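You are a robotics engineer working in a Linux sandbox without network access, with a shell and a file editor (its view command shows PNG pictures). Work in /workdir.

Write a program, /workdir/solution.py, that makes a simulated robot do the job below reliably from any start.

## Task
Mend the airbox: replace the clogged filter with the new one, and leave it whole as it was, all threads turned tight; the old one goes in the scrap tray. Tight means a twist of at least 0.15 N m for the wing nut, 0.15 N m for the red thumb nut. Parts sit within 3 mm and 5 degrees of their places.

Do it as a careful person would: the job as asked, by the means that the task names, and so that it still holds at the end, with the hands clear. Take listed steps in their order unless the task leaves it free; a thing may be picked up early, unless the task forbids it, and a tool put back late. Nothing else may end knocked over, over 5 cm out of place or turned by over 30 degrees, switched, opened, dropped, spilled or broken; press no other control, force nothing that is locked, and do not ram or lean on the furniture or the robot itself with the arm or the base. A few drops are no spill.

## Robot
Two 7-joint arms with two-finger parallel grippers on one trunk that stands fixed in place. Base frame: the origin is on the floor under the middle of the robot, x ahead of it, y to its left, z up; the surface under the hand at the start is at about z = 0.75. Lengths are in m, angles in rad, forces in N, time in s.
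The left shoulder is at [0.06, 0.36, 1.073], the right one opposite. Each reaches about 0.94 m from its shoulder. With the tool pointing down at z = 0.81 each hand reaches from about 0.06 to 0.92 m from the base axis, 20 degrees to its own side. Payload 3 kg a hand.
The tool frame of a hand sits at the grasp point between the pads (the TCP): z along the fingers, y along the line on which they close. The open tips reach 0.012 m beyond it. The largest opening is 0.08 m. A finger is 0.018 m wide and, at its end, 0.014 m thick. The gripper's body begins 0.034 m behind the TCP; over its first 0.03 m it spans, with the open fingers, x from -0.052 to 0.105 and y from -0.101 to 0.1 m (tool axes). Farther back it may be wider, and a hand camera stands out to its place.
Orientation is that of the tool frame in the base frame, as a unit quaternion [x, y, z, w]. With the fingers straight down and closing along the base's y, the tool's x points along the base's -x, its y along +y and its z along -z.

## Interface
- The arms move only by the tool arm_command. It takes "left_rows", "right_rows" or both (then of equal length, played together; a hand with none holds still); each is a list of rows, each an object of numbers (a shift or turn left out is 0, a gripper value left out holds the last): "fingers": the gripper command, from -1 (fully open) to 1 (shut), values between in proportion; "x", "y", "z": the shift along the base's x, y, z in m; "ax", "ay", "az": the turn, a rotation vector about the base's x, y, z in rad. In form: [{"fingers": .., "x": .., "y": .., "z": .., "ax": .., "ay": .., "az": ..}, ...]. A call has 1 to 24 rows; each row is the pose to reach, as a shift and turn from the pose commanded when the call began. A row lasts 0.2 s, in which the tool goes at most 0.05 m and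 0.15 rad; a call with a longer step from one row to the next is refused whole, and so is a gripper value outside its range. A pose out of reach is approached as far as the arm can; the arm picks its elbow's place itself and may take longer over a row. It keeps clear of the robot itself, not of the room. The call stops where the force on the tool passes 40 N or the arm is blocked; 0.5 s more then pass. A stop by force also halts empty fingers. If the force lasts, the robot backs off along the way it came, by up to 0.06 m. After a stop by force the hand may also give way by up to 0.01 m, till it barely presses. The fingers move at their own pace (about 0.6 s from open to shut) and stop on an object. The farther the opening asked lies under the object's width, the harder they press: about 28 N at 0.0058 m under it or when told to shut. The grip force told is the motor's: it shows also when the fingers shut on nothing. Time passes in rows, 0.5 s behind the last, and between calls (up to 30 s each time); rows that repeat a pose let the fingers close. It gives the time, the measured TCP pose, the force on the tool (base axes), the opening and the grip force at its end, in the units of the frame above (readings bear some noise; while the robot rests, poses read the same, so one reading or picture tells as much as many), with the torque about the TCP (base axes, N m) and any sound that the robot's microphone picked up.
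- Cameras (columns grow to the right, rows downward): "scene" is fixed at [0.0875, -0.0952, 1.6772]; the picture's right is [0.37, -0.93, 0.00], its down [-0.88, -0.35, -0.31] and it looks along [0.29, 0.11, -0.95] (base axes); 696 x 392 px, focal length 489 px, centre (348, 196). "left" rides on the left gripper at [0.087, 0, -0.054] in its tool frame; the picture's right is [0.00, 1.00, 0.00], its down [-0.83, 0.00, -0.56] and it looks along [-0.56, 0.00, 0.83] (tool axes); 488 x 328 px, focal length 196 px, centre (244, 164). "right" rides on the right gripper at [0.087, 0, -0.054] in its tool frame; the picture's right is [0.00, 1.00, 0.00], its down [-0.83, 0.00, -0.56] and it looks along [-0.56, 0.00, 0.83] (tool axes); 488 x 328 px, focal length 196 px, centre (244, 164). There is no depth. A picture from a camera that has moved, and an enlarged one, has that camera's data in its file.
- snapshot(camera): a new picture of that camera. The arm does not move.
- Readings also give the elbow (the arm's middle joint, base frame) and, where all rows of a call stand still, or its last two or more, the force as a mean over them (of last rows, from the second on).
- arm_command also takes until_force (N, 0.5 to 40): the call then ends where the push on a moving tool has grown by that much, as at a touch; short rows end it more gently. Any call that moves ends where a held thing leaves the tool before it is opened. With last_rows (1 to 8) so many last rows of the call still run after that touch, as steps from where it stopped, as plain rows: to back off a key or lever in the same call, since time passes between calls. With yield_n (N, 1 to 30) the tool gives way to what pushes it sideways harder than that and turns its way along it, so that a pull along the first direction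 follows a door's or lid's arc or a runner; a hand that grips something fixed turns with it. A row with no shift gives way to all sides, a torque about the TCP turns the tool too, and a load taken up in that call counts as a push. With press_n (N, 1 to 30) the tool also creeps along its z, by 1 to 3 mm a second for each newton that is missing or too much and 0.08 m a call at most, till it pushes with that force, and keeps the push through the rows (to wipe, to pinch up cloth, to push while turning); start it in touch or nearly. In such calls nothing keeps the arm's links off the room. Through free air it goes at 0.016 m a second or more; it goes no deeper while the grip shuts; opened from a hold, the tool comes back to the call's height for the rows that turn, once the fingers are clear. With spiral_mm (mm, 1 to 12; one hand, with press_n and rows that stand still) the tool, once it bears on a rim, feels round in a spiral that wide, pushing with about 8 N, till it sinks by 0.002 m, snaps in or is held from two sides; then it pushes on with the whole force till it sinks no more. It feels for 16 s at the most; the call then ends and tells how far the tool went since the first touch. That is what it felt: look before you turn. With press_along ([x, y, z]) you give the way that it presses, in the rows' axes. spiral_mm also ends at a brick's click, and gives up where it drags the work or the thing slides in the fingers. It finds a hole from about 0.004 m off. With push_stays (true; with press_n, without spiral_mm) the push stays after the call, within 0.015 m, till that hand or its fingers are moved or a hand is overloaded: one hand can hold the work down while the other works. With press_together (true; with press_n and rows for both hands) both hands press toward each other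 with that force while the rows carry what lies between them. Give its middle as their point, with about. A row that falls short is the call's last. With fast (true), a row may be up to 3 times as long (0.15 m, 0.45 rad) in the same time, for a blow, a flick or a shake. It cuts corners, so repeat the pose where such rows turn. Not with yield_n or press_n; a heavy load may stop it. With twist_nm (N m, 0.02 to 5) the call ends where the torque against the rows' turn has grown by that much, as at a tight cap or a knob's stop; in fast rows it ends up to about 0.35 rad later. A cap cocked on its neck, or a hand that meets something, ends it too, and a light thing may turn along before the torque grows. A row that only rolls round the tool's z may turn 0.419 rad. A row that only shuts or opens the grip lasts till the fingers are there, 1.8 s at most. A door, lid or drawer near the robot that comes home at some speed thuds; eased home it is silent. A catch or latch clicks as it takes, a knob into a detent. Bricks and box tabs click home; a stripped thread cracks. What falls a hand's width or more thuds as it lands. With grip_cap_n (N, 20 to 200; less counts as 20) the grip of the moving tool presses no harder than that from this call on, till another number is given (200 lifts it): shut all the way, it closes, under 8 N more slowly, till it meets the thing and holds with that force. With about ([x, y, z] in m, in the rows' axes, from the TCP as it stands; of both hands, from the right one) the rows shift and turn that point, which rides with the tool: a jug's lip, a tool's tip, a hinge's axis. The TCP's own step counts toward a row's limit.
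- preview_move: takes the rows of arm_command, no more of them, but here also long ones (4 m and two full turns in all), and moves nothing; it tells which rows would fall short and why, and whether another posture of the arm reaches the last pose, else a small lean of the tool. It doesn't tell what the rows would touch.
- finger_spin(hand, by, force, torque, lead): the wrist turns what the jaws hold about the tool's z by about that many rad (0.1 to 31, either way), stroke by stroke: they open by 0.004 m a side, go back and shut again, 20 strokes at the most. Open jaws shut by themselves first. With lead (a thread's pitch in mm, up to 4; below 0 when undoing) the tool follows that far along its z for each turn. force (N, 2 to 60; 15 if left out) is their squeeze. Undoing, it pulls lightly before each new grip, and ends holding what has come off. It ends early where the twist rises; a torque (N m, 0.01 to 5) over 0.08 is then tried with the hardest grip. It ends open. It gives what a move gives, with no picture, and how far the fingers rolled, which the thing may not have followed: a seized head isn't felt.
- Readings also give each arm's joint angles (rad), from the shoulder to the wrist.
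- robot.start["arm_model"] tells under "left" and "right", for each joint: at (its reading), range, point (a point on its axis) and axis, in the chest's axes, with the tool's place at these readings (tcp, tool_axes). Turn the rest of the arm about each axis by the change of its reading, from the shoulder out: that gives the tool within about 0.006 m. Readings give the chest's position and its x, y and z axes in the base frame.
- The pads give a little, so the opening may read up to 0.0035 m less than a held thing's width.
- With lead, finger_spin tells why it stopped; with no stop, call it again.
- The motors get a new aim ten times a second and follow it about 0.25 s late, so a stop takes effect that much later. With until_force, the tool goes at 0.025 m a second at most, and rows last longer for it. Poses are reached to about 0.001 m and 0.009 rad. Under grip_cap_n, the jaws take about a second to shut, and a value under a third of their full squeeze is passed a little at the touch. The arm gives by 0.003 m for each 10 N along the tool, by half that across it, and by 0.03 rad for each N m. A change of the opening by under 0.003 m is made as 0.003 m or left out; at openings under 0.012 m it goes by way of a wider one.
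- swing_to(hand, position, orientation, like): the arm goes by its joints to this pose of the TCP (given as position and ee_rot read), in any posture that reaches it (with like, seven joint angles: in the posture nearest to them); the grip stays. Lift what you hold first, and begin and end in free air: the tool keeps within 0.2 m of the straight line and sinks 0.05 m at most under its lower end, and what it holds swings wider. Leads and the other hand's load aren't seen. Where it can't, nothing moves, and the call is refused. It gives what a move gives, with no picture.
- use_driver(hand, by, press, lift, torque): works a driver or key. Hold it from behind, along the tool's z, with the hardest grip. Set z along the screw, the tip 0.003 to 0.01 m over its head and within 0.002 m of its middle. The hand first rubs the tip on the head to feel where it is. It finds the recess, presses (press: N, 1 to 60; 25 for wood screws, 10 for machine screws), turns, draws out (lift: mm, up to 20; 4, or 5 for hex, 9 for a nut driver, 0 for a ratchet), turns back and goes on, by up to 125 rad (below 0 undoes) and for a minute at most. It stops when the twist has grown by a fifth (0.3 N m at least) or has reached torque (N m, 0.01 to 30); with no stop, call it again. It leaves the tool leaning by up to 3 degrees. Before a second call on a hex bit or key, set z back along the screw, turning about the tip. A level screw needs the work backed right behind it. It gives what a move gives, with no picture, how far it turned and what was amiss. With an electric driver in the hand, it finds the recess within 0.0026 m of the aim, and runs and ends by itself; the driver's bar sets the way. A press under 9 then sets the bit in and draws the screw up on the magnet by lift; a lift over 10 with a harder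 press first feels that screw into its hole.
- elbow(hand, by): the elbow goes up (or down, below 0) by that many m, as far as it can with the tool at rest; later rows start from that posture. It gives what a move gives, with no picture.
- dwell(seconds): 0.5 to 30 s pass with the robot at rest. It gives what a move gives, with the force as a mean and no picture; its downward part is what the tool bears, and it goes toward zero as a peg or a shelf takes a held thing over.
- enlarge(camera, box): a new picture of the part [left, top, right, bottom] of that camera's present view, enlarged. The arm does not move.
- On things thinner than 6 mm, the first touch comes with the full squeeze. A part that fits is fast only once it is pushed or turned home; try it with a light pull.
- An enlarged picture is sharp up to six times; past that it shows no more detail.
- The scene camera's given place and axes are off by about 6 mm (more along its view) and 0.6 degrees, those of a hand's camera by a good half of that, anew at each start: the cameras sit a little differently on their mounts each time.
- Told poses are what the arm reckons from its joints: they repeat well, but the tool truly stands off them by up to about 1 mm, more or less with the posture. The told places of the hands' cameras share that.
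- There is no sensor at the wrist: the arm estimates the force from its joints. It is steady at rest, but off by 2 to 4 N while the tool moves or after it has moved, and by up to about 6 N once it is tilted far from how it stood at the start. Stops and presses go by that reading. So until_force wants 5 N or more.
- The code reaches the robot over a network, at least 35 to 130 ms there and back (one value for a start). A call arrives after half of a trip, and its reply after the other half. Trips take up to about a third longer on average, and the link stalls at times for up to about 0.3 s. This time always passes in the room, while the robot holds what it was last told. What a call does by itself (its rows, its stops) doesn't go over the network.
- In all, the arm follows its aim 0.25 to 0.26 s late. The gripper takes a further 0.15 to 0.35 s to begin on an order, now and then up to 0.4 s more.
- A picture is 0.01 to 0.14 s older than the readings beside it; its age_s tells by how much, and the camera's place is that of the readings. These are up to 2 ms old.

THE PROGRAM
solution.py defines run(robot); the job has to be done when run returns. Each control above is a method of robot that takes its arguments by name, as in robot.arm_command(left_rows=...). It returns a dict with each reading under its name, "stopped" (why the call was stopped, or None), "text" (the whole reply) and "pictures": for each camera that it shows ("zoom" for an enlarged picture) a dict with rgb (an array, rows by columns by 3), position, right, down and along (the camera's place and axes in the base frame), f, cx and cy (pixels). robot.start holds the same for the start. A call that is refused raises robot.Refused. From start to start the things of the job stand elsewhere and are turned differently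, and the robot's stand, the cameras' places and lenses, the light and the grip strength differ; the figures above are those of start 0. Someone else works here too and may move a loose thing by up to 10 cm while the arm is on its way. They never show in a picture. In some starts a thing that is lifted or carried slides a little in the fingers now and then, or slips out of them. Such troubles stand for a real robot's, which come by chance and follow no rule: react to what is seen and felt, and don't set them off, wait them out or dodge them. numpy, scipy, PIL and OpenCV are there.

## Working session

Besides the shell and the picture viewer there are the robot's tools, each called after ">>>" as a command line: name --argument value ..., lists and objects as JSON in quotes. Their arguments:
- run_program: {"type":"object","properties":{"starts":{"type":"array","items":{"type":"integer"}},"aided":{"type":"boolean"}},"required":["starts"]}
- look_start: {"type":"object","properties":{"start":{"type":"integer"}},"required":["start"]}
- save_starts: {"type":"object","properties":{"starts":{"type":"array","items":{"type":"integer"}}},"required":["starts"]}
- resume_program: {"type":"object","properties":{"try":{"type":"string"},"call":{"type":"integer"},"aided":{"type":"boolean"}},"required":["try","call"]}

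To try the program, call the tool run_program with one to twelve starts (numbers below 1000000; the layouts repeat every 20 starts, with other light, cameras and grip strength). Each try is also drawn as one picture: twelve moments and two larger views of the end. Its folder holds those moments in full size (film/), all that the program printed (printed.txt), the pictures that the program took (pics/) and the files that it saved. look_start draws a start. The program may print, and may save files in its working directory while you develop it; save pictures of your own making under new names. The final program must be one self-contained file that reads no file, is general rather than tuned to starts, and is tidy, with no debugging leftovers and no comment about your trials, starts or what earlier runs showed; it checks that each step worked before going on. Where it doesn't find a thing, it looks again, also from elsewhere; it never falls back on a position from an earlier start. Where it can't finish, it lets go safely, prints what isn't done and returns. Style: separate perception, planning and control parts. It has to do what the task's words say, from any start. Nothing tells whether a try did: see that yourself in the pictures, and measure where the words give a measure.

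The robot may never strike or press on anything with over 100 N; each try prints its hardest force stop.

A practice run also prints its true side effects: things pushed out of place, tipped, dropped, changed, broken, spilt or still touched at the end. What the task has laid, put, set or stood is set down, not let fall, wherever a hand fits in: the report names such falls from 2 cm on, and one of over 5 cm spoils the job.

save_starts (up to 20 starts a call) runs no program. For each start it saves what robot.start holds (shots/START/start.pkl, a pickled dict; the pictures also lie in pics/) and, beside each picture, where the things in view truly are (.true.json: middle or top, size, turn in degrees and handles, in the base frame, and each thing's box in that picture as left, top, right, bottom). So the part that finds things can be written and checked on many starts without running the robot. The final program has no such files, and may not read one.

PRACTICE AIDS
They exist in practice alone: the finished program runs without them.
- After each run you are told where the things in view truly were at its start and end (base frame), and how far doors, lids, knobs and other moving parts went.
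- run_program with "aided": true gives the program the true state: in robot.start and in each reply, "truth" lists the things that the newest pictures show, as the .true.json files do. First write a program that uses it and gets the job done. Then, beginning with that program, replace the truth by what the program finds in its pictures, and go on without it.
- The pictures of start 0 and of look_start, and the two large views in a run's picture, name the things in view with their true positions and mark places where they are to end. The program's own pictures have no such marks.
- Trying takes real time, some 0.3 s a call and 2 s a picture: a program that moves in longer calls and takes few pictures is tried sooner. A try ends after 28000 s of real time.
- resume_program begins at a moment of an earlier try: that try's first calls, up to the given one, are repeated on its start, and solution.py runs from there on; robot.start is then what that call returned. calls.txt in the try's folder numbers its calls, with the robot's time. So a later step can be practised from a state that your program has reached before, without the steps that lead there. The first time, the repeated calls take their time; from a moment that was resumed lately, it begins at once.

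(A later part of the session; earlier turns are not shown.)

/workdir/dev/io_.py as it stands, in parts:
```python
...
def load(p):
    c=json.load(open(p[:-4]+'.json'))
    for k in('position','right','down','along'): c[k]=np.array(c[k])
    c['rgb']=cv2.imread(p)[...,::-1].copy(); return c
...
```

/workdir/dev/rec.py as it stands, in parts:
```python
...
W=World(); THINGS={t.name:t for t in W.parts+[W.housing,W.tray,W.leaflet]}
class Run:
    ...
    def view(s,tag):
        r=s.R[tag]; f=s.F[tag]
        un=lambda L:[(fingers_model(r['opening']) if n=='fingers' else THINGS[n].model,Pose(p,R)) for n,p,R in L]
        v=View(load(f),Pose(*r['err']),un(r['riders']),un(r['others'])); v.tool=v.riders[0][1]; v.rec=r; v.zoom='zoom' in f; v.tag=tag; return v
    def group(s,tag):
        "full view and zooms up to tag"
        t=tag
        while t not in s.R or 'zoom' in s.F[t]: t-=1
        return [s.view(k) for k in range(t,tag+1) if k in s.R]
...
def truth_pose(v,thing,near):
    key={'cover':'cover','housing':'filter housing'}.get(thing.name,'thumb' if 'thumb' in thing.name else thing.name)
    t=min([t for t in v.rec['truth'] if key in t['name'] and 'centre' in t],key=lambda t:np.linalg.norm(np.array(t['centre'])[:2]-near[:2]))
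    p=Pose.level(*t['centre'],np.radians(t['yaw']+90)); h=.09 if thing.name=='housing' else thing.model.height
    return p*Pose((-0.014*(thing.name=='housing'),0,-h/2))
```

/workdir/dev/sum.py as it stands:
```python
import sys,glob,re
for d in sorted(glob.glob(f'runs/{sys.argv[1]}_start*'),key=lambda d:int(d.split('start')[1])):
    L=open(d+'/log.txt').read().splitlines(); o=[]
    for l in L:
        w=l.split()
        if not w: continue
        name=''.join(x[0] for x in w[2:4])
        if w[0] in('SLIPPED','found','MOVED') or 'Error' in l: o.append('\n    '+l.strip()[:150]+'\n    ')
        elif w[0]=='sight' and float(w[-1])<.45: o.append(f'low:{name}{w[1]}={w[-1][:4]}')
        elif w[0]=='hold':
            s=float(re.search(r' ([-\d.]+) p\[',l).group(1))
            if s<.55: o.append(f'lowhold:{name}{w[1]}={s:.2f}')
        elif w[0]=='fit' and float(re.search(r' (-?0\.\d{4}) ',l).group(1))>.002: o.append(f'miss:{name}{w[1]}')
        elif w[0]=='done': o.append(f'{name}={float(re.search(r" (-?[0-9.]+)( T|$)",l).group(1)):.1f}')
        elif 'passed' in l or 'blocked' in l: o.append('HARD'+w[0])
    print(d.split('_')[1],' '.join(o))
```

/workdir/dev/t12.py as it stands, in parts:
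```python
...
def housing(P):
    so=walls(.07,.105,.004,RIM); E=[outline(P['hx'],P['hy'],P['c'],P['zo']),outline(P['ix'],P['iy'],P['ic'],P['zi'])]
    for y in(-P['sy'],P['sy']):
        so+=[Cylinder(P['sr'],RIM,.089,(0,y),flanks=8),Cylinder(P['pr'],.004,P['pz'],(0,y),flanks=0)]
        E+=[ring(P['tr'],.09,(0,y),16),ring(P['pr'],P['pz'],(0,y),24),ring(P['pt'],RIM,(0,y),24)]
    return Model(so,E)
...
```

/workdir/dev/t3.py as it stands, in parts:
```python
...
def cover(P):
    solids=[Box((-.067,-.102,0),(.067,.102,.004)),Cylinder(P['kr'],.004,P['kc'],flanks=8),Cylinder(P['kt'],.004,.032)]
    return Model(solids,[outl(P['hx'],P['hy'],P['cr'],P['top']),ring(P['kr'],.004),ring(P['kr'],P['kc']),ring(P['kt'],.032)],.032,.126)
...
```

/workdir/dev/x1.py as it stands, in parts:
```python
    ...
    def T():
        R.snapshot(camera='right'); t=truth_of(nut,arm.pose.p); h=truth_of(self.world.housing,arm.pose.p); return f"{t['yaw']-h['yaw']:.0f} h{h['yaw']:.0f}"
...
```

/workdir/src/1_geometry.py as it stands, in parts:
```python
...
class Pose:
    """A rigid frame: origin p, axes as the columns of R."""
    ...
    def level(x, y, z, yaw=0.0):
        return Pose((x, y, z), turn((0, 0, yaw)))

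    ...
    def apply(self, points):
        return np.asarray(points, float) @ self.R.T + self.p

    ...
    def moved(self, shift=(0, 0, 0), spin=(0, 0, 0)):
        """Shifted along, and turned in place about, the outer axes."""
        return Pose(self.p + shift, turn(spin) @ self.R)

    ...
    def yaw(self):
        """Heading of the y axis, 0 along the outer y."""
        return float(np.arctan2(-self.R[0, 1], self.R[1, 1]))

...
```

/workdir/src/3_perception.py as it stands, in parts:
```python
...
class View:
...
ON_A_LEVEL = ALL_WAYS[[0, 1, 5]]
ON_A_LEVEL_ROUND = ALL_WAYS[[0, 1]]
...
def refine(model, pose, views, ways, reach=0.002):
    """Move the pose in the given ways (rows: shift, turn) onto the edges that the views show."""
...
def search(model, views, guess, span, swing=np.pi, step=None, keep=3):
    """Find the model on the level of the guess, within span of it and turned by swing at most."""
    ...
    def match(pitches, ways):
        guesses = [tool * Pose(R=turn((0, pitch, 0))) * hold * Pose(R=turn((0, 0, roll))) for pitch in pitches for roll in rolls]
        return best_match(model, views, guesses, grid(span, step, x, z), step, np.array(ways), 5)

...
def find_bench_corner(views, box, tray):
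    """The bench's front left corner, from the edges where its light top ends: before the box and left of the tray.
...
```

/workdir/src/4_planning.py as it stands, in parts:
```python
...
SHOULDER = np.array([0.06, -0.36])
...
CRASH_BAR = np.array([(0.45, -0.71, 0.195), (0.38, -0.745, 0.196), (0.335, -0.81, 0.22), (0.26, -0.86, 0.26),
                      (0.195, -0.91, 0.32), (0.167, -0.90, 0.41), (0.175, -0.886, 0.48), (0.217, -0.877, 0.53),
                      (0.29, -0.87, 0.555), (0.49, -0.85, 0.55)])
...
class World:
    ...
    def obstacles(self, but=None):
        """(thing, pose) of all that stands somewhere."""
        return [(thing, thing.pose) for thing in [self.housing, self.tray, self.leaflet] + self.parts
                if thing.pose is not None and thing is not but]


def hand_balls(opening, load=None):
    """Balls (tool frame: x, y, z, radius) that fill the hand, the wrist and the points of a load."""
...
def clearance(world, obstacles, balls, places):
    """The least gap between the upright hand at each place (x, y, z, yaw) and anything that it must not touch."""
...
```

>>> run_program --starts '[5,17,0]' --aided true

```text
start 5: the program ran to its end; ended at 144 s after 130 calls; force stops 0; side effects: none; picture: runs/016_start5/film.png
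truly, at the start (base frame, m): air filter housing middle [0.486, -0.03, 0.795], turned -93.0 degrees; new filter middle [0.572, -0.237, 0.779], turned -133.0 degrees; housing cover middle [0.472, -0.03, 0.836], turned -93.0 degrees; red thumb nut middle [0.476, 0.05, 0.833], turned -93.0 degrees; red thumb nut middle [0.468, -0.11, 0.833], turned -93.0 degrees; scrap tray top [0.502, 0.164, 0.754], turned -84.0 degrees; airbox leaflet middle [0.701, 0.099, 0.883], turned -93.0 degrees; scrap tray middle [0.502, 0.164, 0.765], turned -84.0 degrees
truly, at the end (base frame, m): air filter housing middle [0.487, -0.03, 0.795], turned -93.0 degrees; new filter middle [0.572, -0.237, 0.779], turned -133.0 degrees; housing cover middle [0.473, -0.029, 0.836], turned -93.0 degrees; red thumb nut middle [0.477, 0.051, 0.833], turned -93.0 degrees; red thumb nut middle [0.468, -0.109, 0.833], turned -100.0 degrees; scrap tray top [0.502, 0.164, 0.754], turned -84.0 degrees; scrap tray middle [0.502, 0.164, 0.765], turned -84.0 degrees; airbox leaflet middle [0.701, 0.099, 0.883], turned -93.0 degrees
t: 42.0
left_position: [0.3194, 0.5796, 1.1497]
left_ee_rot: [0.0, 1.0, 0.001, 0.001]
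left_contact_force: [-0.4, 0.9, -0.3]
left_mean force: [-0.3, 0.94, -0.17]
left_moment: [-0.23, -0.06, 0.01]
left_grip_width: 0.0802
left_grip_force: 0.1
left_joint angles: [-0.063, -0.81, -0.487, 2.496, -0.353, 1.403, -0.353]
left_elbow: [-0.121, 0.3869, 1.344]
right_position: [0.4678, -0.1095, 0.84]
right_ee_rot: [-0.452, 0.892, -0.002, 0.001]
right_contact_force: [-3.5, -2.7, 12.1]
right_mean force: [-3.48, -2.91, 12.25]
right_moment: [-0.1, 0.17, -0.09]
right_grip_width: 0.0228
right_grip_force: 42.2
right_joint angles: [0.072, 0.267, 0.443, 2.463, -0.271, 0.449, -0.192]
right_elbow: [0.2121, -0.314, 1.3582]
chest position: [-0.0003, 0.0001, 1.0731]
chest axes: [[1.0, 0.0, 0.0003], [0.0, 1.0, 0.0], [-0.0003, 0.0, 1.0]]
cpu 9

start 17: the program ran to its end; ended at 145 s after 130 calls; force stops 0; side effects: none; picture: runs/016_start17/film.png
truly, at the start (base frame, m): air filter housing middle [0.399, 0.022, 0.795], turned -94.0 degrees; new filter middle [0.427, -0.254, 0.779], turned -159.0 degrees; housing cover middle [0.385, 0.023, 0.836], turned -94.0 degrees; red thumb nut middle [0.391, 0.103, 0.833], turned -94.0 degrees; red thumb nut middle [0.379, -0.057, 0.833], turned -94.0 degrees; scrap tray top [0.311, 0.214, 0.754], turned -89.0 degrees; airbox leaflet middle [0.661, 0.019, 0.883], turned -100.0 degrees; scrap tray middle [0.311, 0.214, 0.765], turned -89.0 degrees
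truly, at the end (base frame, m): air filter housing middle [0.399, 0.021, 0.795], turned -95.0 degrees; housing cover middle [0.385, 0.023, 0.836], turned -95.0 degrees; red thumb nut middle [0.378, -0.057, 0.833], turned -109.0 degrees; airbox leaflet middle [0.661, 0.019, 0.883], turned -100.0 degrees; scrap tray middle [0.311, 0.214, 0.765], turned -89.0 degrees
t: 42.5
left_position: [0.3202, 0.5794, 1.1503]
left_ee_rot: [0.0, 1.0, 0.0, 0.0]
left_contact_force: [-0.1, -0.3, -0.5]
left_mean force: [-0.04, -0.41, -0.43]
left_moment: [0.15, -0.14, -0.03]
left_grip_width: 0.08
left_grip_force: 0.0
left_joint angles: [-0.248, -0.75, -0.351, 2.501, -0.243, 1.367, -0.459]
left_elbow: [-0.1009, 0.3481, 1.357]
right_position: [0.3788, -0.0568, 0.8398]
right_ee_rot: [-0.542, 0.84, 0.001, 0.001]
right_contact_force: [-3.4, -4.8, 15.4]
right_mean force: [-3.42, -4.73, 15.4]
right_moment: [0.08, 0.0, 0.31]
right_grip_width: 0.0224
right_grip_force: 28.4
right_joint angles: [0.234, 0.183, 0.487, 2.595, -0.22, 0.389, -0.23]
right_elbow: [0.1769, -0.293, 1.3699]
chest position: [-0.0003, -0.0, 1.0729]
chest axes: [[1.0, 0.0, 0.0003], [0.0, 1.0, 0.0001], [-0.0003, -0.0001, 1.0]]
cpu 9

start 0: the program ran to its end; ended at 142 s after 130 calls; force stops 0; side effects: none; picture: runs/016_start0/film.png
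truly, at the start (base frame, m): air filter housing middle [0.377, -0.069, 0.795], turned -103.0 degrees; new filter middle [0.349, -0.277, 0.779], turned -87.0 degrees; housing cover middle [0.364, -0.065, 0.836], turned -103.0 degrees; red thumb nut middle [0.382, 0.012, 0.833], turned -103.0 degrees; red thumb nut middle [0.345, -0.143, 0.833], turned -103.0 degrees; scrap tray top [0.348, 0.138, 0.754], turned -95.0 degrees; scrap tray middle [0.348, 0.138, 0.765], turned -95.0 degrees; airbox leaflet middle [0.647, -0.074, 0.883], turned -96.0 degrees
truly, at the end (base frame, m): air filter housing middle [0.379, -0.072, 0.795], turned -104.0 degrees; new filter middle [0.349, -0.277, 0.779], turned -87.0 degrees; housing cover middle [0.365, -0.068, 0.836], turned -104.0 degrees; red thumb nut middle [0.385, 0.009, 0.833], turned -104.0 degrees; red thumb nut middle [0.346, -0.146, 0.833], turned -112.0 degrees; scrap tray top [0.348, 0.138, 0.754], turned -95.0 degrees; scrap tray middle [0.348, 0.138, 0.765], turned -95.0 degrees; airbox leaflet middle [0.647, -0.074, 0.883], turned -96.0 degrees
t: 42.6
left_position: [0.3195, 0.58, 1.1501]
left_ee_rot: [0.0, 1.0, 0.0, 0.0]
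left_contact_force: [2.3, 0.4, 0.5]
left_mean force: [2.29, 0.36, 0.43]
left_moment: [0.15, 0.36, -0.11]
left_grip_width: 0.0799
left_grip_force: 0.0
left_joint angles: [-0.049, -0.813, -0.497, 2.494, -0.36, 1.408, -0.346]
left_elbow: [-0.1219, 0.39, 1.3431]
right_position: [0.346, -0.1446, 0.8397]
right_ee_rot: [-0.441, 0.898, 0.001, 0.0]
right_contact_force: [-3.3, -2.8, 15.6]
right_mean force: [-3.44, -2.88, 15.22]
right_moment: [0.23, 0.09, 0.46]
right_grip_width: 0.0227
right_grip_force: 28.0
right_joint angles: [0.269, -0.01, 0.38, 2.855, 0.019, 0.295, -0.283]
right_elbow: [0.123, -0.311, 1.3902]
chest position: [-0.0003, 0.0001, 1.0731]
chest axes: [[1.0, 0.0, 0.0003], [0.0, 1.0, 0.0], [-0.0003, 0.0, 1.0]]
cpu 9
```

```bash
cd /workdir && paste <(grep '^S' runs/016_start5/log.txt | head -56| cut -c3-| sed 's/ g[0-9]*//' | awk '{printf "%-42s\n",$0}') <(grep '^S' runs/016_start17/log.txt | head -56| cut -c3- | sed 's/ g[0-9]*//'| awk '{printf "%-42s\n",$0}') <(grep '^S' runs/016_start0/log.txt | head -56| cut -c3-| sed 's/ g[0-9]*//') | tr -s ' ' ; for s in 5 17 0; do grep -E '^S (undone|spun)|finger_spin|rolled|stopped|twist' runs/016_start$s/log.txt | cut -c1-400; done; grep -A3 '^S undone' runs/016_start5/log.txt | cut -c1-500
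```

```text
3.4 lag-0.00 Mz-0.11 Fz12 	3.0 lag0.39 Mz0.05 Fz15 	3.4 lag0.31 Mz0.33 Fz16 
6.9 lag-0.11 Mz-0.24 Fz13 7 h-93 	6.9 lag-0.02 Mz0.13 Fz13 5 h-94 	7.0 lag0.11 Mz0.34 Fz15 7 h-103
10.3 lag-0.01 Mz-0.10 Fz13 	10.4 lag-0.12 Mz0.03 Fz12 	10.4 lag0.20 Mz0.17 Fz11 
13.8 lag-0.13 Mz-0.03 Fz13 13 h-93 	13.8 lag-0.10 Mz0.08 Fz12 12 h-94 	13.9 lag0.14 Mz0.22 Fz11 14 h-103
17.0 lag0.09 Mz-0.03 Fz12 	17.1 lag0.08 Mz0.12 Fz12 	17.3 lag0.12 Mz0.16 Fz13 
20.4 lag0.16 Mz-0.19 Fz13 20 h-93 	20.4 lag0.20 Mz0.11 Fz12 18 h-94 	20.6 lag0.28 Mz0.14 Fz11 20 h-103
24.2 lag-0.16 Mz0.01 Fz13 	23.9 lag0.15 Mz0.10 Fz12 	24.2 lag0.12 Mz0.13 Fz13 
27.7 lag-0.21 Mz-0.11 Fz13 27 h-93 	27.6 lag-0.14 Mz0.18 Fz12 25 h-94 	27.6 lag0.21 Mz0.10 Fz12 27 h-103
30.7 lag0.22 Mz0.10 Fz12 	30.7 lag0.22 Mz0.10 Fz12 	31.0 lag0.15 Mz0.12 Fz13 
34.3 lag0.01 Mz-0.01 Fz11 34 h-93 	34.2 lag0.16 Mz0.26 Fz14 32 h-94 	34.4 lag0.18 Mz0.21 Fz12 34 h-103
37.6 lag0.21 Mz-0.06 Fz11 	37.8 lag0.02 Mz0.14 Fz14 	37.9 lag0.22 Mz0.33 Fz13 
41.2 lag-0.00 Mz0.02 Fz12 41 h-93 	41.2 lag0.02 Mz0.10 Fz14 39 h-94 	41.4 lag0.09 Mz0.33 Fz12 41 h-103
44.4 lag0.26 Mz-0.03 Fz12 	44.8 lag-0.07 Mz0.15 Fz14 	44.9 lag0.04 Mz0.44 Fz13 
48.0 lag0.12 Mz-0.12 Fz12 47 h-93 	48.1 lag0.06 Mz-0.03 Fz13 45 h-94 	48.2 lag0.14 Mz0.46 Fz13 48 h-103
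51.4 lag0.14 Mz0.00 Fz12 	51.5 lag0.10 Mz0.09 Fz12 	51.8 lag0.00 Mz0.25 Fz12 
54.8 lag0.14 Mz-0.08 Fz11 54 h-93 	54.9 lag0.10 Mz0.18 Fz13 52 h-94 	55.2 lag0.07 Mz0.35 Fz12 55 h-103
58.4 lag-0.05 Mz-0.12 Fz12 	58.1 lag0.35 Mz0.15 Fz12 	58.7 lag-0.02 Mz0.32 Fz13 
62.0 lag-0.17 Mz-0.23 Fz12 61 h-93 	61.7 lag0.20 Mz0.21 Fz13 59 h-94 	62.1 lag0.05 Mz0.32 Fz12 61 h-103
65.2 lag0.03 Mz-0.07 Fz13 	65.2 lag0.10 Mz0.13 Fz12 	65.4 lag0.14 Mz0.32 Fz12 
68.5 lag0.24 Mz-0.20 Fz13 68 h-93 	68.9 lag-0.10 Mz0.19 Fz13 66 h-94 	68.9 lag0.14 Mz0.14 Fz10 68 h-103
72.2 lag-0.02 Mz-0.09 Fz13 	72.3 lag-0.11 Mz0.06 Fz10 	72.3 lag0.19 Mz0.20 Fz11 
75.3 lag0.24 Mz-0.12 Fz14 75 h-93 	75.6 lag0.02 Mz0.08 Fz10 73 h-94 	75.7 lag0.15 Mz0.11 Fz11 75 h-103
72.2 lag-0.02 Mz-0.24 Fz13 	72.2 lag-0.01 Mz0.14 Fz10 	72.5 lag-0.06 Mz0.09 Fz13 
68.9 lag-0.17 Mz-0.17 Fz12 68 h-93 	68.9 lag-0.10 Mz-0.03 Fz10 66 h-94 	69.1 lag-0.11 Mz0.11 Fz12 68 h-103
65.3 lag-0.07 Mz-0.12 Fz13 	65.3 lag0.05 Mz0.10 Fz10 	65.6 lag-0.01 Mz0.30 Fz13 
61.7 lag0.09 Mz-0.07 Fz13 61 h-93 	62.2 lag-0.31 Mz0.16 Fz10 60 h-94 	62.2 lag-0.05 Mz0.22 Fz12 61 h-103
58.4 lag-0.05 Mz0.03 Fz13 	58.4 lag-0.01 Mz0.03 Fz9 	58.7 lag-0.02 Mz0.11 Fz12 
54.8 lag0.14 Mz-0.15 Fz13 54 h-93 	55.4 lag-0.42 Mz0.15 Fz10 53 h-94 	55.2 lag0.07 Mz0.07 Fz12 54 h-103
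51.5 lag0.05 Mz-0.18 Fz12 	51.7 lag-0.16 Mz0.16 Fz9 	51.8 lag0.00 Mz0.12 Fz12 
48.3 lag-0.20 Mz-0.30 Fz12 47 h-93 	48.4 lag-0.26 Mz0.10 Fz9 46 h-94 	48.5 lag-0.11 Mz0.24 Fz12 48 h-103
44.9 lag-0.22 Mz-0.05 Fz12 	44.6 lag0.09 Mz0.23 Fz8 	45.0 lag-0.04 Mz0.27 Fz12 
41.4 lag-0.17 Mz0.02 Fz11 40 h-93 	41.1 lag0.18 Mz0.23 Fz8 39 h-94 	41.5 lag0.01 Mz0.28 Fz10 41 h-103
37.9 lag-0.12 Mz-0.05 Fz13 	37.9 lag-0.07 Mz0.15 Fz8 	38.0 lag0.06 Mz0.28 Fz13 
34.6 lag-0.24 Mz-0.19 Fz14 34 h-93 	34.4 lag0.00 Mz0.06 Fz8 32 h-94 	34.6 lag0.02 Mz0.26 Fz12 34 h-103
31.0 lag-0.11 Mz-0.04 Fz13 	30.9 lag0.06 Mz0.09 Fz9 	31.2 lag-0.01 Mz0.21 Fz10 
27.3 lag0.11 Mz-0.27 Fz13 26 h-93 	27.6 lag-0.14 Mz0.01 Fz7 26 h-94 	27.7 lag0.05 Mz0.08 Fz11 27 h-103
24.1 lag-0.07 Mz-0.13 Fz13 	24.1 lag-0.01 Mz0.24 Fz9 	24.2 lag0.12 Mz0.00 Fz13 
20.6 lag0.00 Mz-0.09 Fz11 19 h-93 	20.6 lag0.04 Mz0.12 Fz9 19 h-94 	21.0 lag-0.14 Mz0.15 Fz12 20 h-103
17.3 lag-0.16 Mz-0.17 Fz10 	17.3 lag-0.08 Mz0.18 Fz8 	17.3 lag0.12 Mz0.12 Fz12 
13.7 lag0.03 Mz-0.26 Fz11 13 h-93 	13.8 lag-0.10 Mz0.17 Fz9 12 h-94 	14.3 lag-0.27 Mz-0.01 Fz12 13 h-103
10.4 lag-0.17 Mz-0.12 Fz12 	10.4 lag-0.12 Mz0.16 Fz8 	10.6 lag-0.05 Mz0.16 Fz11 
7.0 lag-0.21 Mz0.09 Fz11 6 h-93 	6.8 lag0.04 Mz0.06 Fz8 5 h-94 	7.4 lag-0.31 Mz0.00 Fz10 6 h-103
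3.4 lag-0.00 Mz0.00 Fz7 	3.5 lag-0.02 Mz0.19 Fz7 	4.0 lag-0.30 Mz0.24 Fz13 
0.3 lag-0.31 Mz0.04 Fz8 -1 h-93 	0.4 lag-0.41 Mz0.15 Fz8 -1 h-94 	0.5 lag-0.26 Mz0.24 Fz11 -1 h-103
-3.3 lag-0.17 Mz-0.15 Fz9 	-3.0 lag-0.41 Mz0.22 Fz8 	-2.8 lag-0.42 Mz0.35 Fz11 
-6.5 lag-0.47 Mz-0.04 Fz6 -7 h-93 	-6.6 lag-0.25 Mz0.20 Fz8 -8 h-94 	-6.3 lag-0.36 Mz0.32 Fz8 -7 h-103
-10.2 lag-0.17 Mz-0.01 Fz9 	-9.9 lag-0.40 Mz0.19 Fz8 	-9.6 lag-0.46 Mz0.48 Fz9 
-13.4 lag-0.41 Mz0.17 Fz8 -14 h-93 	-13.1 lag-0.61 Mz0.36 Fz8 -13 h-94 	-12.9 lag-0.59 Mz0.35 Fz9 -13 h-103
-16.8 lag-0.44 Mz0.19 Fz8 	-16.7 lag-0.51 Mz0.20 Fz8 	-16.6 lag-0.37 Mz0.49 Fz8 
-20.1 lag-0.55 Mz0.07 Fz8 -19 h-93 	-20.2 lag-0.41 Mz0.34 Fz10 -18 h-94 	-20.0 lag-0.33 Mz0.38 Fz8 -16 h-103
-23.6 lag-0.51 Mz-0.03 Fz8 	-23.5 lag-0.55 Mz0.41 Fz9 	-23.3 lag-0.46 Mz0.40 Fz8 
-27.3 lag-0.30 Mz0.16 Fz8 -19 h-93 	-26.8 lag-0.69 Mz0.24 Fz6 -19 h-94 	-26.8 lag-0.48 Mz0.51 Fz10 -16 h-103
-30.8 lag-0.21 Mz0.00 Fz7 	-30.3 lag-0.61 Mz0.26 Fz6 	-30.2 lag-0.52 Mz0.42 Fz7 
-34.2 lag-0.27 Mz0.18 Fz5 -20 h-93 	-34.1 lag-0.24 Mz0.39 Fz6 -20 h-94 	-33.7 lag-0.45 Mz0.26 Fz7 -17 h-103
-37.4 lag-0.45 Mz0.08 Fz6 	-37.5 lag-0.34 Mz0.33 Fz6 	-37.0 lag-0.54 Mz0.25 Fz4 
-40.8 lag-0.54 Mz0.03 Fz6 -20 h-93 	-40.8 lag-0.47 Mz0.25 Fz6 -20 h-94 	-40.5 lag-0.51 Mz0.21 Fz5 -17 h-103
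S undone 94 h-93
  c129 t144 n0 {'hand': 'right', 'by': 6, 'force': 15, 'torque': 0.22, 'lead': 1} p[0.4683, -0.11, 0.8397] y1.10 F[-0.7, -0.4, -0.4] Mz-0.11 w0.0369 g0.0 STOP twist at wrist rose to torque asked for 
S spun -7 h-93
S undone 80 h-94
  c129 t145 n0 {'hand': 'right', 'by': 6, 'force': 15, 'torque': 0.22, 'lead': 1} p[0.3787, -0.0578, 0.8372] y1.56 F[0.0, -0.4, 0.3] Mz0.16 w0.0355 g0.1 STOP twist at wrist rose to torque asked for 
S spun -14 h-95
S undone 77 h-103
  c129 t142 n0 {'hand': 'right', 'by': 6, 'force': 15, 'torque': 0.22, 'lead': 1} p[0.3461, -0.1447, 0.8369] y1.50 F[0.9, 0.1, 0.9] Mz0.1 w0.0367 g0.0 STOP twist at wrist rose to torque asked for 
S spun -8 h-104
S undone 94 h-93
  c129 t144 n0 {'hand': 'right', 'by': 6, 'force': 15, 'torque': 0.22, 'lead': 1} p[0.4683, -0.11, 0.8397] y1.10 F[-0.7, -0.4, -0.4] Mz-0.11 w0.0369 g0.0 STOP twist at wrist rose to torque asked for 
S t: 143.7
left_position: [0.3197, 0.5796, 1.1496]
```

```bash
cd /workdir
cat > dev/t18.py <<'E'
import sys; sys.path.insert(0,'dev')
from rec import *
r=Run('015_start18'); tags=sorted(r.R); v=r.view(tags[-1]); vs=[r.view(t) for t in tags[:2]]
for n,p,R in v.rec['others']: THINGS[n].pose=Pose(p,R); print(n,p,round(np.degrees(Pose(p,R).yaw)))
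W.corner,_=find_bench_corner(vs,W.housing.pose,W.tray.pose); print(W.corner.p,W.corner.yaw)
W.cover.pose=Pose.level(0.3769,-0.4706,0.75,-0.026)
B=hand_balls(0.074)
for pl in [(0.3514,-0.418,0.9048,0),(0.3769,-0.4706,0.9048,0),(0.3769,-0.4706,0.815,0),(0.3769,-0.4706,0.77,0),(0.3769,-0.4706,0.9048,np.pi),(0.3769,-0.4706,0.77,np.pi)]:
    print(pl,clearance(W,W.obstacles(but=W.cover),B,pl),np.linalg.norm(np.array(pl[:2])-SHOULDER))
print(W.corner.apply(CRASH_BAR))
E
python3 dev/t18.py
```

```text
housing [ 0.4504 -0.0052  0.75  ] -2
scrap tray [0.5054 0.2766 0.75  ] -13
leaflet [ 0.7181 -0.0102  0.75  ] -4
cover [ 0.3511 -0.4188  0.75  ] 0
end plate [ 0.4504 -0.0052  0.812 ] -2
right thumb nut [ 0.3271 -0.2388  0.75  ] 0
left thumb nut [ 0.5551 -0.2268  0.75  ] 60
wing nut [ 0.4522 -0.0043  0.8275] 128
clogged filter [0.5054 0.2766 0.754 ] 0
new filter [ 0.4504 -0.0052  0.754 ] -2
[0.2844 0.3886 0.75  ] -0.0
(0.3514, -0.418, 0.9048, 0) [0.0291] 0.297116071594924
(0.3769, -0.4706, 0.9048, 0) [-0.0199] 0.3356456017885532
(0.3769, -0.4706, 0.815, 0) [-0.0188] 0.3356456017885532
(0.3769, -0.4706, 0.77, 0) [-0.0042] 0.3356456017885532
(0.3769, -0.4706, 0.9048, 3.141592653589793) [-0.0199] 0.3356456017885532
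(0.3769, -0.4706, 0.77, 3.141592653589793) [-0.0042] 0.3356456017885532
[[ 0.7344 -0.3214  0.945 ]
 [ 0.6644 -0.3564  0.946 ]
 [ 0.6194 -0.4214  0.97  ]
 [ 0.5444 -0.4714  1.01  ]
 [ 0.4794 -0.5214  1.07  ]
 [ 0.4514 -0.5114  1.16  ]
 [ 0.4594 -0.4974  1.23  ]
 [ 0.5014 -0.4884  1.28  ]
 [ 0.5744 -0.4814  1.305 ]
 [ 0.7744 -0.4614  1.3   ]]
```

```bash
cd /workdir && python3 dev/sum.py 015 | cut -c1-220; grep -E '^(hold|stud|over|fit|sight.*(cover|housing))' runs/015_start16/log.txt | awk '{c=substr($2,2)+0} c>400' | sed 's/ nut//;s/at\[[^]]*\]//' | cut -c1-150 | head -24;  grep -E '^(hold|stud|over|fit|sight.*(cover|housing))' runs/015_start12/log.txt | awk '{c=substr($2,2)+0} c>235 && c<300' | sed 's/ nut//;s/at\[[^]]*\]//' | cut -c1-150 | head -20
```

```text
start0 miss:wnc302 wn=39.9 low:hac409=0.11 rt=38.2 lt=38.5
start4 low:nfc234=0.13 wn=38.8 
    SLIPPED c376 cover [ 0.51 -0.41  0.88] T([0.51, -0.407, 0.766], -30.0, 0) H([0.53, 0.002], -89.0)
     
    found c376 cover at[0.5106, -0.4058, 0.75] yaw60.4 err[0.57 1.21 0.  ] tyaw60.0 tilt0 0.7444
     miss:rtc420 rt=38.5 lt=38.7
start5 lowhold:cfc230=0.50 miss:nfc254 wn=39.0 miss:c0c389 miss:rtc425 
    MOVED 529 air filter housing [0.463, -0.027, 0.795] -68.0 [0.522, -0.029, 0.795] -110.0
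     
    MOVED 529 airbox leaflet [0.701, 0.099, 0.883] -93.0 [0.709, 0.099, 0.883] -92.0
     rt=43.1
start7 wn=38.9 miss:c0c374 miss:rtc410 rt=38.7 lt=38.3
start12 miss:nfc251 miss:nfc264 miss:nfc277 wn=39.3 rt=39.4 lt=41.0
start13 
start14 
start15 wn=39.1 rt=38.3 lt=38.3
start16 wn=39.1 miss:rtc409 miss:rtc420 miss:rtc431 rt=38.9 lt=39.2
start17 HARDc186 wn=39.4 low:hac377=0.32 miss:c0c391 rt=38.4 
    MOVED 563 air filter housing [0.4, 0.016, 0.795] -102.0 [0.389, 0.018, 0.795] -110.0
     lt=40.9
start18 miss:wnc302 wn=39.0 low:cac379=0.17
start19 wn=39.2 rt=38.1 miss:ltc503 lt=38.4
sight c403 cover  yaw2.2 err[1.02 0.49 0.  ] tyaw2.0 tilt0 0.6610
hold c404 right thumb  yaw3.0 err[-0.55 -0.12  1.37] tyaw6.0 tilt0 0.7035 p[ 0.68 -0.39 14.23] r[0. 0. 0.]
stud c405 [ 0.69 -0.49  0.  ] 0.7527
over c408 [0.42 0.63 3.27]
fit c409 right thumb 0.0054 [-0.38 -0.27]
sight c414 cover  yaw2.0 err[1.17 0.54 0.  ] tyaw2.0 tilt0 0.6615
hold c415 right thumb  yaw2.1 err[-0.43 -0.3   0.52] tyaw5.0 tilt0 0.7294 p[ 0.53 -0.18 14.38] r[0. 0. 0.]
stud c416 [ 0.91 -0.41  0.  ] 0.7554
over c419 [0.2  0.22 3.42]
fit c420 right thumb 0.0056 [-0.1   0.32]
sight c425 cover  yaw2.2 err[1.01 0.23 0.  ] tyaw2.0 tilt0 0.6543
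hold c426 right thumb  yaw2.1 err[-0.28 -0.49  0.26] tyaw5.0 tilt0 0.7316 p[ 0.39 -0.27 14.74] r[ 0.  0. -0.]
stud c427 [ 0.67 -0.35  0.  ] 0.7911
over c430 [0.48 0.58 3.66]
fit c431 right thumb 0.0050 [0.48 0.38]
sight c436 cover  yaw1.9 err[0.93 0.39 0.  ] tyaw2.0 tilt0 0.6644
hold c437 right thumb  yaw2.5 err[ 0.65 -0.09  0.52] tyaw5.0 tilt1 0.7255 p[ 0.07 -0.48 14.88] r[ 0.  0. -0.]
stud c438 [ 1.02 -0.34  0.  ] 0.7486
over c441 [0.37 0.31 2.92]
fit c444 right thumb 0.0000 [-0.13 -0.19]
sight c518 cover  yaw2.3 err[ 0.21 -1.12  0.  ] tyaw3.0 tilt0 0.7551
hold c519 left thumb  yaw2.2 err[ 0.11 -0.56  0.96] tyaw37.0 tilt0 0.6846 p[ 0.7  -0.44 14.34] r[0. 0. 0.]
stud c520 [-1.1   0.26  0.  ] 0.8274
over c523 [0.18 0.25 3.76]
sight c244 housing  yaw-33.8 err[-0.1  -0.59  0.  ] tyaw-34.0 tilt0 0.7536
hold c245 new filter  yaw-34.1 err[-1.94  0.82  0.58] tyaw172.0 tilt0 0.7859 p[ 1.17 -0.3  57.61] r[0. 0. 0.]
over c248 [0.8  0.01 3.49]
fit c251 new filter 0.0041 [ 0.1  -0.09]
sight c257 housing  yaw-33.8 err[-0.05 -0.3   0.  ] tyaw-34.0 tilt0 0.7393
hold c258 new filter  yaw-33.9 err[-2.04  0.46  0.87] tyaw172.0 tilt0 0.7806 p[ 1.51 -0.27 58.02] r[ 0. -0.  0.]
over c261 [-0.02  0.03  3.28]
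fit c264 new filter 0.0042 [-1.12  0.73]
sight c270 housing  yaw-33.8 err[-0.11 -0.44  0.  ] tyaw-34.0 tilt0 0.7379
hold c271 new filter  yaw-33.9 err[-2.05  1.08  0.04] tyaw172.0 tilt0 0.7747 p[ 1.35 -0.38 57.96] r[ 0. -0.  0.]
over c274 [ 0.31 -0.01  2.94]
fit c277 new filter 0.0041 [-0.69  0.19]
sight c283 housing  yaw-33.8 err[ 0.42 -0.32  0.  ] tyaw-34.0 tilt0 0.7427
hold c284 new filter  yaw-33.9 err[-1.28  1.19  0.85] tyaw173.0 tilt0 0.7800 p[ 1.21  0.09 57.85] r[ 0. -0.  0.]
over c287 [-0.54  0.39  2.65]
fit c290 new filter 0.0009 [ 0.16 -0.51]
```

```bash
cd /workdir && python3 - <<'E'
import pickle,numpy as np
s=pickle.load(open('shots/0/start.pkl','rb')); m=s['arm_model']['right']
print(m.keys() if isinstance(m,dict) else type(m))
for k,v in m.items():
    if isinstance(v,list) and isinstance(v[0],dict):
        for j in v: print(j)
    else: print(k,v)
E
grep -h -B3 -A1 '^fit c[0-9]* cover 0.0[01][1-9]' runs/015_start{5,7,17}/log.txt | cut -c1-170 | head -20; grep -h -E '^(sight.*housing|hold.*cover)' runs/015_start{5,7,17,0}/log.txt | awk '{c=substr($2,2)+0} c>360'| sed 's/at\[[^]]*\]//' | cut -c1-150; grep -h -B2 -A1 '  c186' runs/015_start17/log.txt | cut -c1-200
```

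```text
dict_keys(['at', 'range', 'point', 'axis', 'slides', 'tcp', 'tool_axes'])
at [0.11013, -0.2714, 0.10455, 2.48936, 0.03543, 0.92276, 0.18884]
range [[-2.86234, 2.86234], [-1.72788, 1.72788], [-2.86234, 2.86234], [0.10472, 3.03687], [-2.86234, 2.86234], [-0.57596, 3.12414], [-3.64774, 2.07694]]
point [[0.06, -0.36, 0.0], [0.06, -0.36, 0.0], [-0.0242, -0.3693, 0.3044], [0.0534, -0.3521, 0.3264], [0.4024, -0.2821, 0.1603], [0.4024, -0.2821, 0.1603], [0.4888, -0.2655, 0.0533]]
axis [[0.0, 0.0, 1.0], [-0.1099, 0.9939, 0.0], [-0.2665, -0.0295, 0.9634], [-0.2093, 0.9775, -0.028], [0.7829, 0.1503, -0.6038], [-0.1884, 0.9821, 0.0002], [-0.0001, 0.0002, -1.0]]
slides [False, False, False, False, False, False, False]
tcp [0.4888, -0.2655, -0.0467]
tool_axes [[-1.0, -0.0007, 0.0001], [-0.0007, 1.0, 0.0002], [-0.0001, 0.0002, -1.0]]
  c388 t682 n1  p[0.4749, -0.0273, 0.8589] y0.09 F[-0.2, 0.8, -2.4] Mz-0.12 w0.054 g42.1  
over c388 [ 0.56 -0.09  2.88]
  c389 t684 n5 {'until_force': 6} p[0.4744, -0.027, 0.8551] y0.09 F[-0.6, -0.7, -0.5] Mz-0.26 w0.054 g42.6 STOP row 5 : force on tool changed by as much as was asked; com
fit c389 cover 0.0151 [0.06 0.21]
  c390 t684 n2  p[0.4739, -0.0277, 0.871] y0.09 F[0.5, 1.0, -1.5] Mz-0.19 w0.054 g42.0  
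--
  c373 t655 n1  p[0.4331, -0.0102, 0.858] y0.42 F[0.8, 0.4, -2.6] Mz-0.07 w0.0539 g37.9  
over c373 [0.46 0.09 3.27]
  c374 t657 n5 {'until_force': 6} p[0.4333, -0.0103, 0.8547] y0.42 F[0.4, -1.9, -1.8] Mz0.03 w0.0539 g38.0 STOP row 5 : force on tool changed by as much as was asked; com
fit c374 cover 0.0160 [ 0.66 -0.01]
  c375 t658 n2  p[0.4321, -0.0105, 0.8697] y0.42 F[3.4, -0.7, -5.6] Mz-0.1 w0.0539 g38.1  
sight c384 housing  yaw5.8 err[-0.04  0.68  0.  ] tyaw6.0 tilt0 0.6747
hold c385 cover  yaw9.5 err[-0.63  0.06  0.68] tyaw9.0 tilt0 0.6113 p[ 0.27  0.5  20.02] r[-0.   -0.   -0.46]
sight c395 housing  yaw5.9 err[0.22 0.68 0.  ] tyaw6.0 tilt0 0.6740
hold c396 cover  yaw5.4 err[-0.52 -0.08 -0.22] tyaw6.0 tilt1 0.5871 p[-0.12  0.55 19.62] r[-0.   -0.    0.43]
sight c369 housing  yaw24.2 err[2.74 0.35 0.  ] tyaw26.0 tilt0 0.4593
hold c370 cover  yaw27.0 err[-0.67  0.02 -0.23] tyaw27.0 tilt0 0.7128 p[-0.26 -0.23 18.73] r[-0.    0.   -0.21]
sight c380 housing  yaw26.4 err[-0.27 -0.84  0.  ] tyaw26.0 tilt0 0.6623
hold c381 cover  yaw24.3 err[-0.3  -0.82  0.59] tyaw24.0 tilt0 0.6856 p[ 0.1   0.04 18.81] r[ 0.    0.   -0.28]
sight c377 housing  yaw-8.6 err[12.36 -1.13  0.  ] tyaw-18.0 tilt0 0.3260
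sight c381 housing  yaw-17.6 err[-0.07 -0.7   0.  ] tyaw-18.0 tilt0 0.6515
sight c386 housing  yaw-9.8 err[-10.35   3.74   0.  ] tyaw-18.0 tilt0 0.4644
hold c387 cover  yaw-17.8 err[-0.6  -0.24  0.48] tyaw-18.0 tilt0 0.6171 p[ 0.59 -0.45 19.62] r[-0.    0.   -0.15]
sight c397 housing  yaw-17.6 err[-0.09 -0.59  0.  ] tyaw-18.0 tilt0 0.6369
hold c398 cover  yaw-10.0 err[-0.14 -0.84  0.21] tyaw-10.0 tilt2 0.6790 p[-1.45 -0.36 18.96] r[ 0.  -3.2  0.2]
sight c409 housing  yaw-3.8 err[15.08 -6.12  0.  ] tyaw-29.0 tilt0 0.1134
sight c412 housing  yaw-29.5 err[-0.41  0.41  0.  ] tyaw-29.0 tilt0 0.6704
sight c417 housing  yaw-29.4 err[-0.37  0.26  0.  ] tyaw-29.0 tilt0 0.6818
hold c418 cover  yaw-29.7 err[ 0.16 -0.2   0.46] tyaw-29.0 tilt0 0.7256 p[ 0.26  0.19 20.24] r[-0.   -0.    0.16]
hold c184 wing nut at[0.3135, -0.2195, 0.7951] yaw-26.7 err[-0.49  0.53  1.11] tyaw150.0 tilt0 0.8039 p[-0.47 -0.41 15.59] r[ 0.   -0.   -3.21]
  c185 t379 n9 {'until_force': 7} p[0.3126, -0.2189, 0.7695] y-0.52 F[-0.4, -0.8, 1.3] Mz0.12 w0.0333 g28.0  
  c186 t380 n4 {'until_force': 6} p[0.3132, -0.219, 0.7661] y-0.52 F[-0.5, -0.3, 0.5] Mz0.07 w0.0333 g28.0 STOP row 4 : force on tool passed its limit at 40 N (readings are 
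down c186 wing nut 0.0005
```

```bash
cd /workdir && cat > dev/t19.py <<'E'
import sys; sys.path.insert(0,'dev')
from rec import *
from multiprocessing import Pool
def job(d):
    r=Run(d); out=[]; L=r.log; last=None
    if d.endswith(('13','14')): return out
    for l in L:
        if l.startswith('fit '): last='fit'
        if l.startswith('down '): last=None
        if not l.startswith('hold '): continue
        tag=int(l.split()[1][1:]); name=re.match(r'hold c\d+ (.*?) at',l).group(1); th=THINGS[name]
        vs=[r.view(tag)]
        t=tag-1
        while t not in r.R or 'zoom' in r.F[t]: t-=1
        vs=[r.view(t)]+vs; v=vs[0]; exp=v.riders[1][1]
        p=eval(re.search(r'at(\[.*?\])',l).group(1)); yaw=float(re.search(r'yaw([-\d.]+)',l).group(1))
        free=Pose.level(*p,np.radians(yaw)); tp=truth_pose(v,th,free.p)
        if abs(free.p[2]-exp.p[2])>.0025 or 'r[ 0.  -' in l and 0: continue
        ray=free.p+[0,0,th.model.height*.8]-v.pose.p; s=free.moved(ray*(exp.p[2]-free.p[2])/ray[2])
        snap=refine(th.model,s,vs,ON_A_LEVEL if th.model.symmetry else ON_A_LEVEL_ROUND,0.0006)
        f=lambda q:(Pose.level(0,0,0,v.tool.yaw).R.T@(q.p-tp.p))*1e3
        out.append((name.split()[-2 if 'nut' in name else -1],*f(free),*f(snap)))
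    return out
if __name__=='__main__':
    with Pool(2) as p: o=sum(p.map(job,sorted(glob.glob('runs/01[45]_start*'))),[])
    np.set_printoptions(precision=2)
    for n in sorted({x[0] for x in o}):
        a=np.array([x[1:] for x in o if x[0]==n]); print(n,len(a),'med',np.median(a,0),'sd',a.std(0))
E
python3 dev/t19.py
```

```text
cover 36 med [-0.19 -0.1   0.15  0.15 -0.09 -0.2 ] sd [0.46 0.42 0.42 0.8  0.45 0.42]
filter 38 med [-0.06 -0.05  0.2   0.29 -0.06 -0.1 ] sd [0.95 0.54 0.57 1.09 0.51 0.43]
plate 35 med [ 0.79  0.08 -0.1   0.37 -0.01 -0.  ] sd [0.8  0.54 0.54 0.73 0.52 0.31]
thumb 75 med [ 0.21 -0.    0.1  -0.07 -0.06  0.26] sd [0.68 0.42 0.53 0.78 0.44 0.4 ]
wing 49 med [ 1.31  0.11 -0.6   0.77  0.09 -0.15] sd [2.22 0.41 1.43 2.29 0.41 1.43]
```

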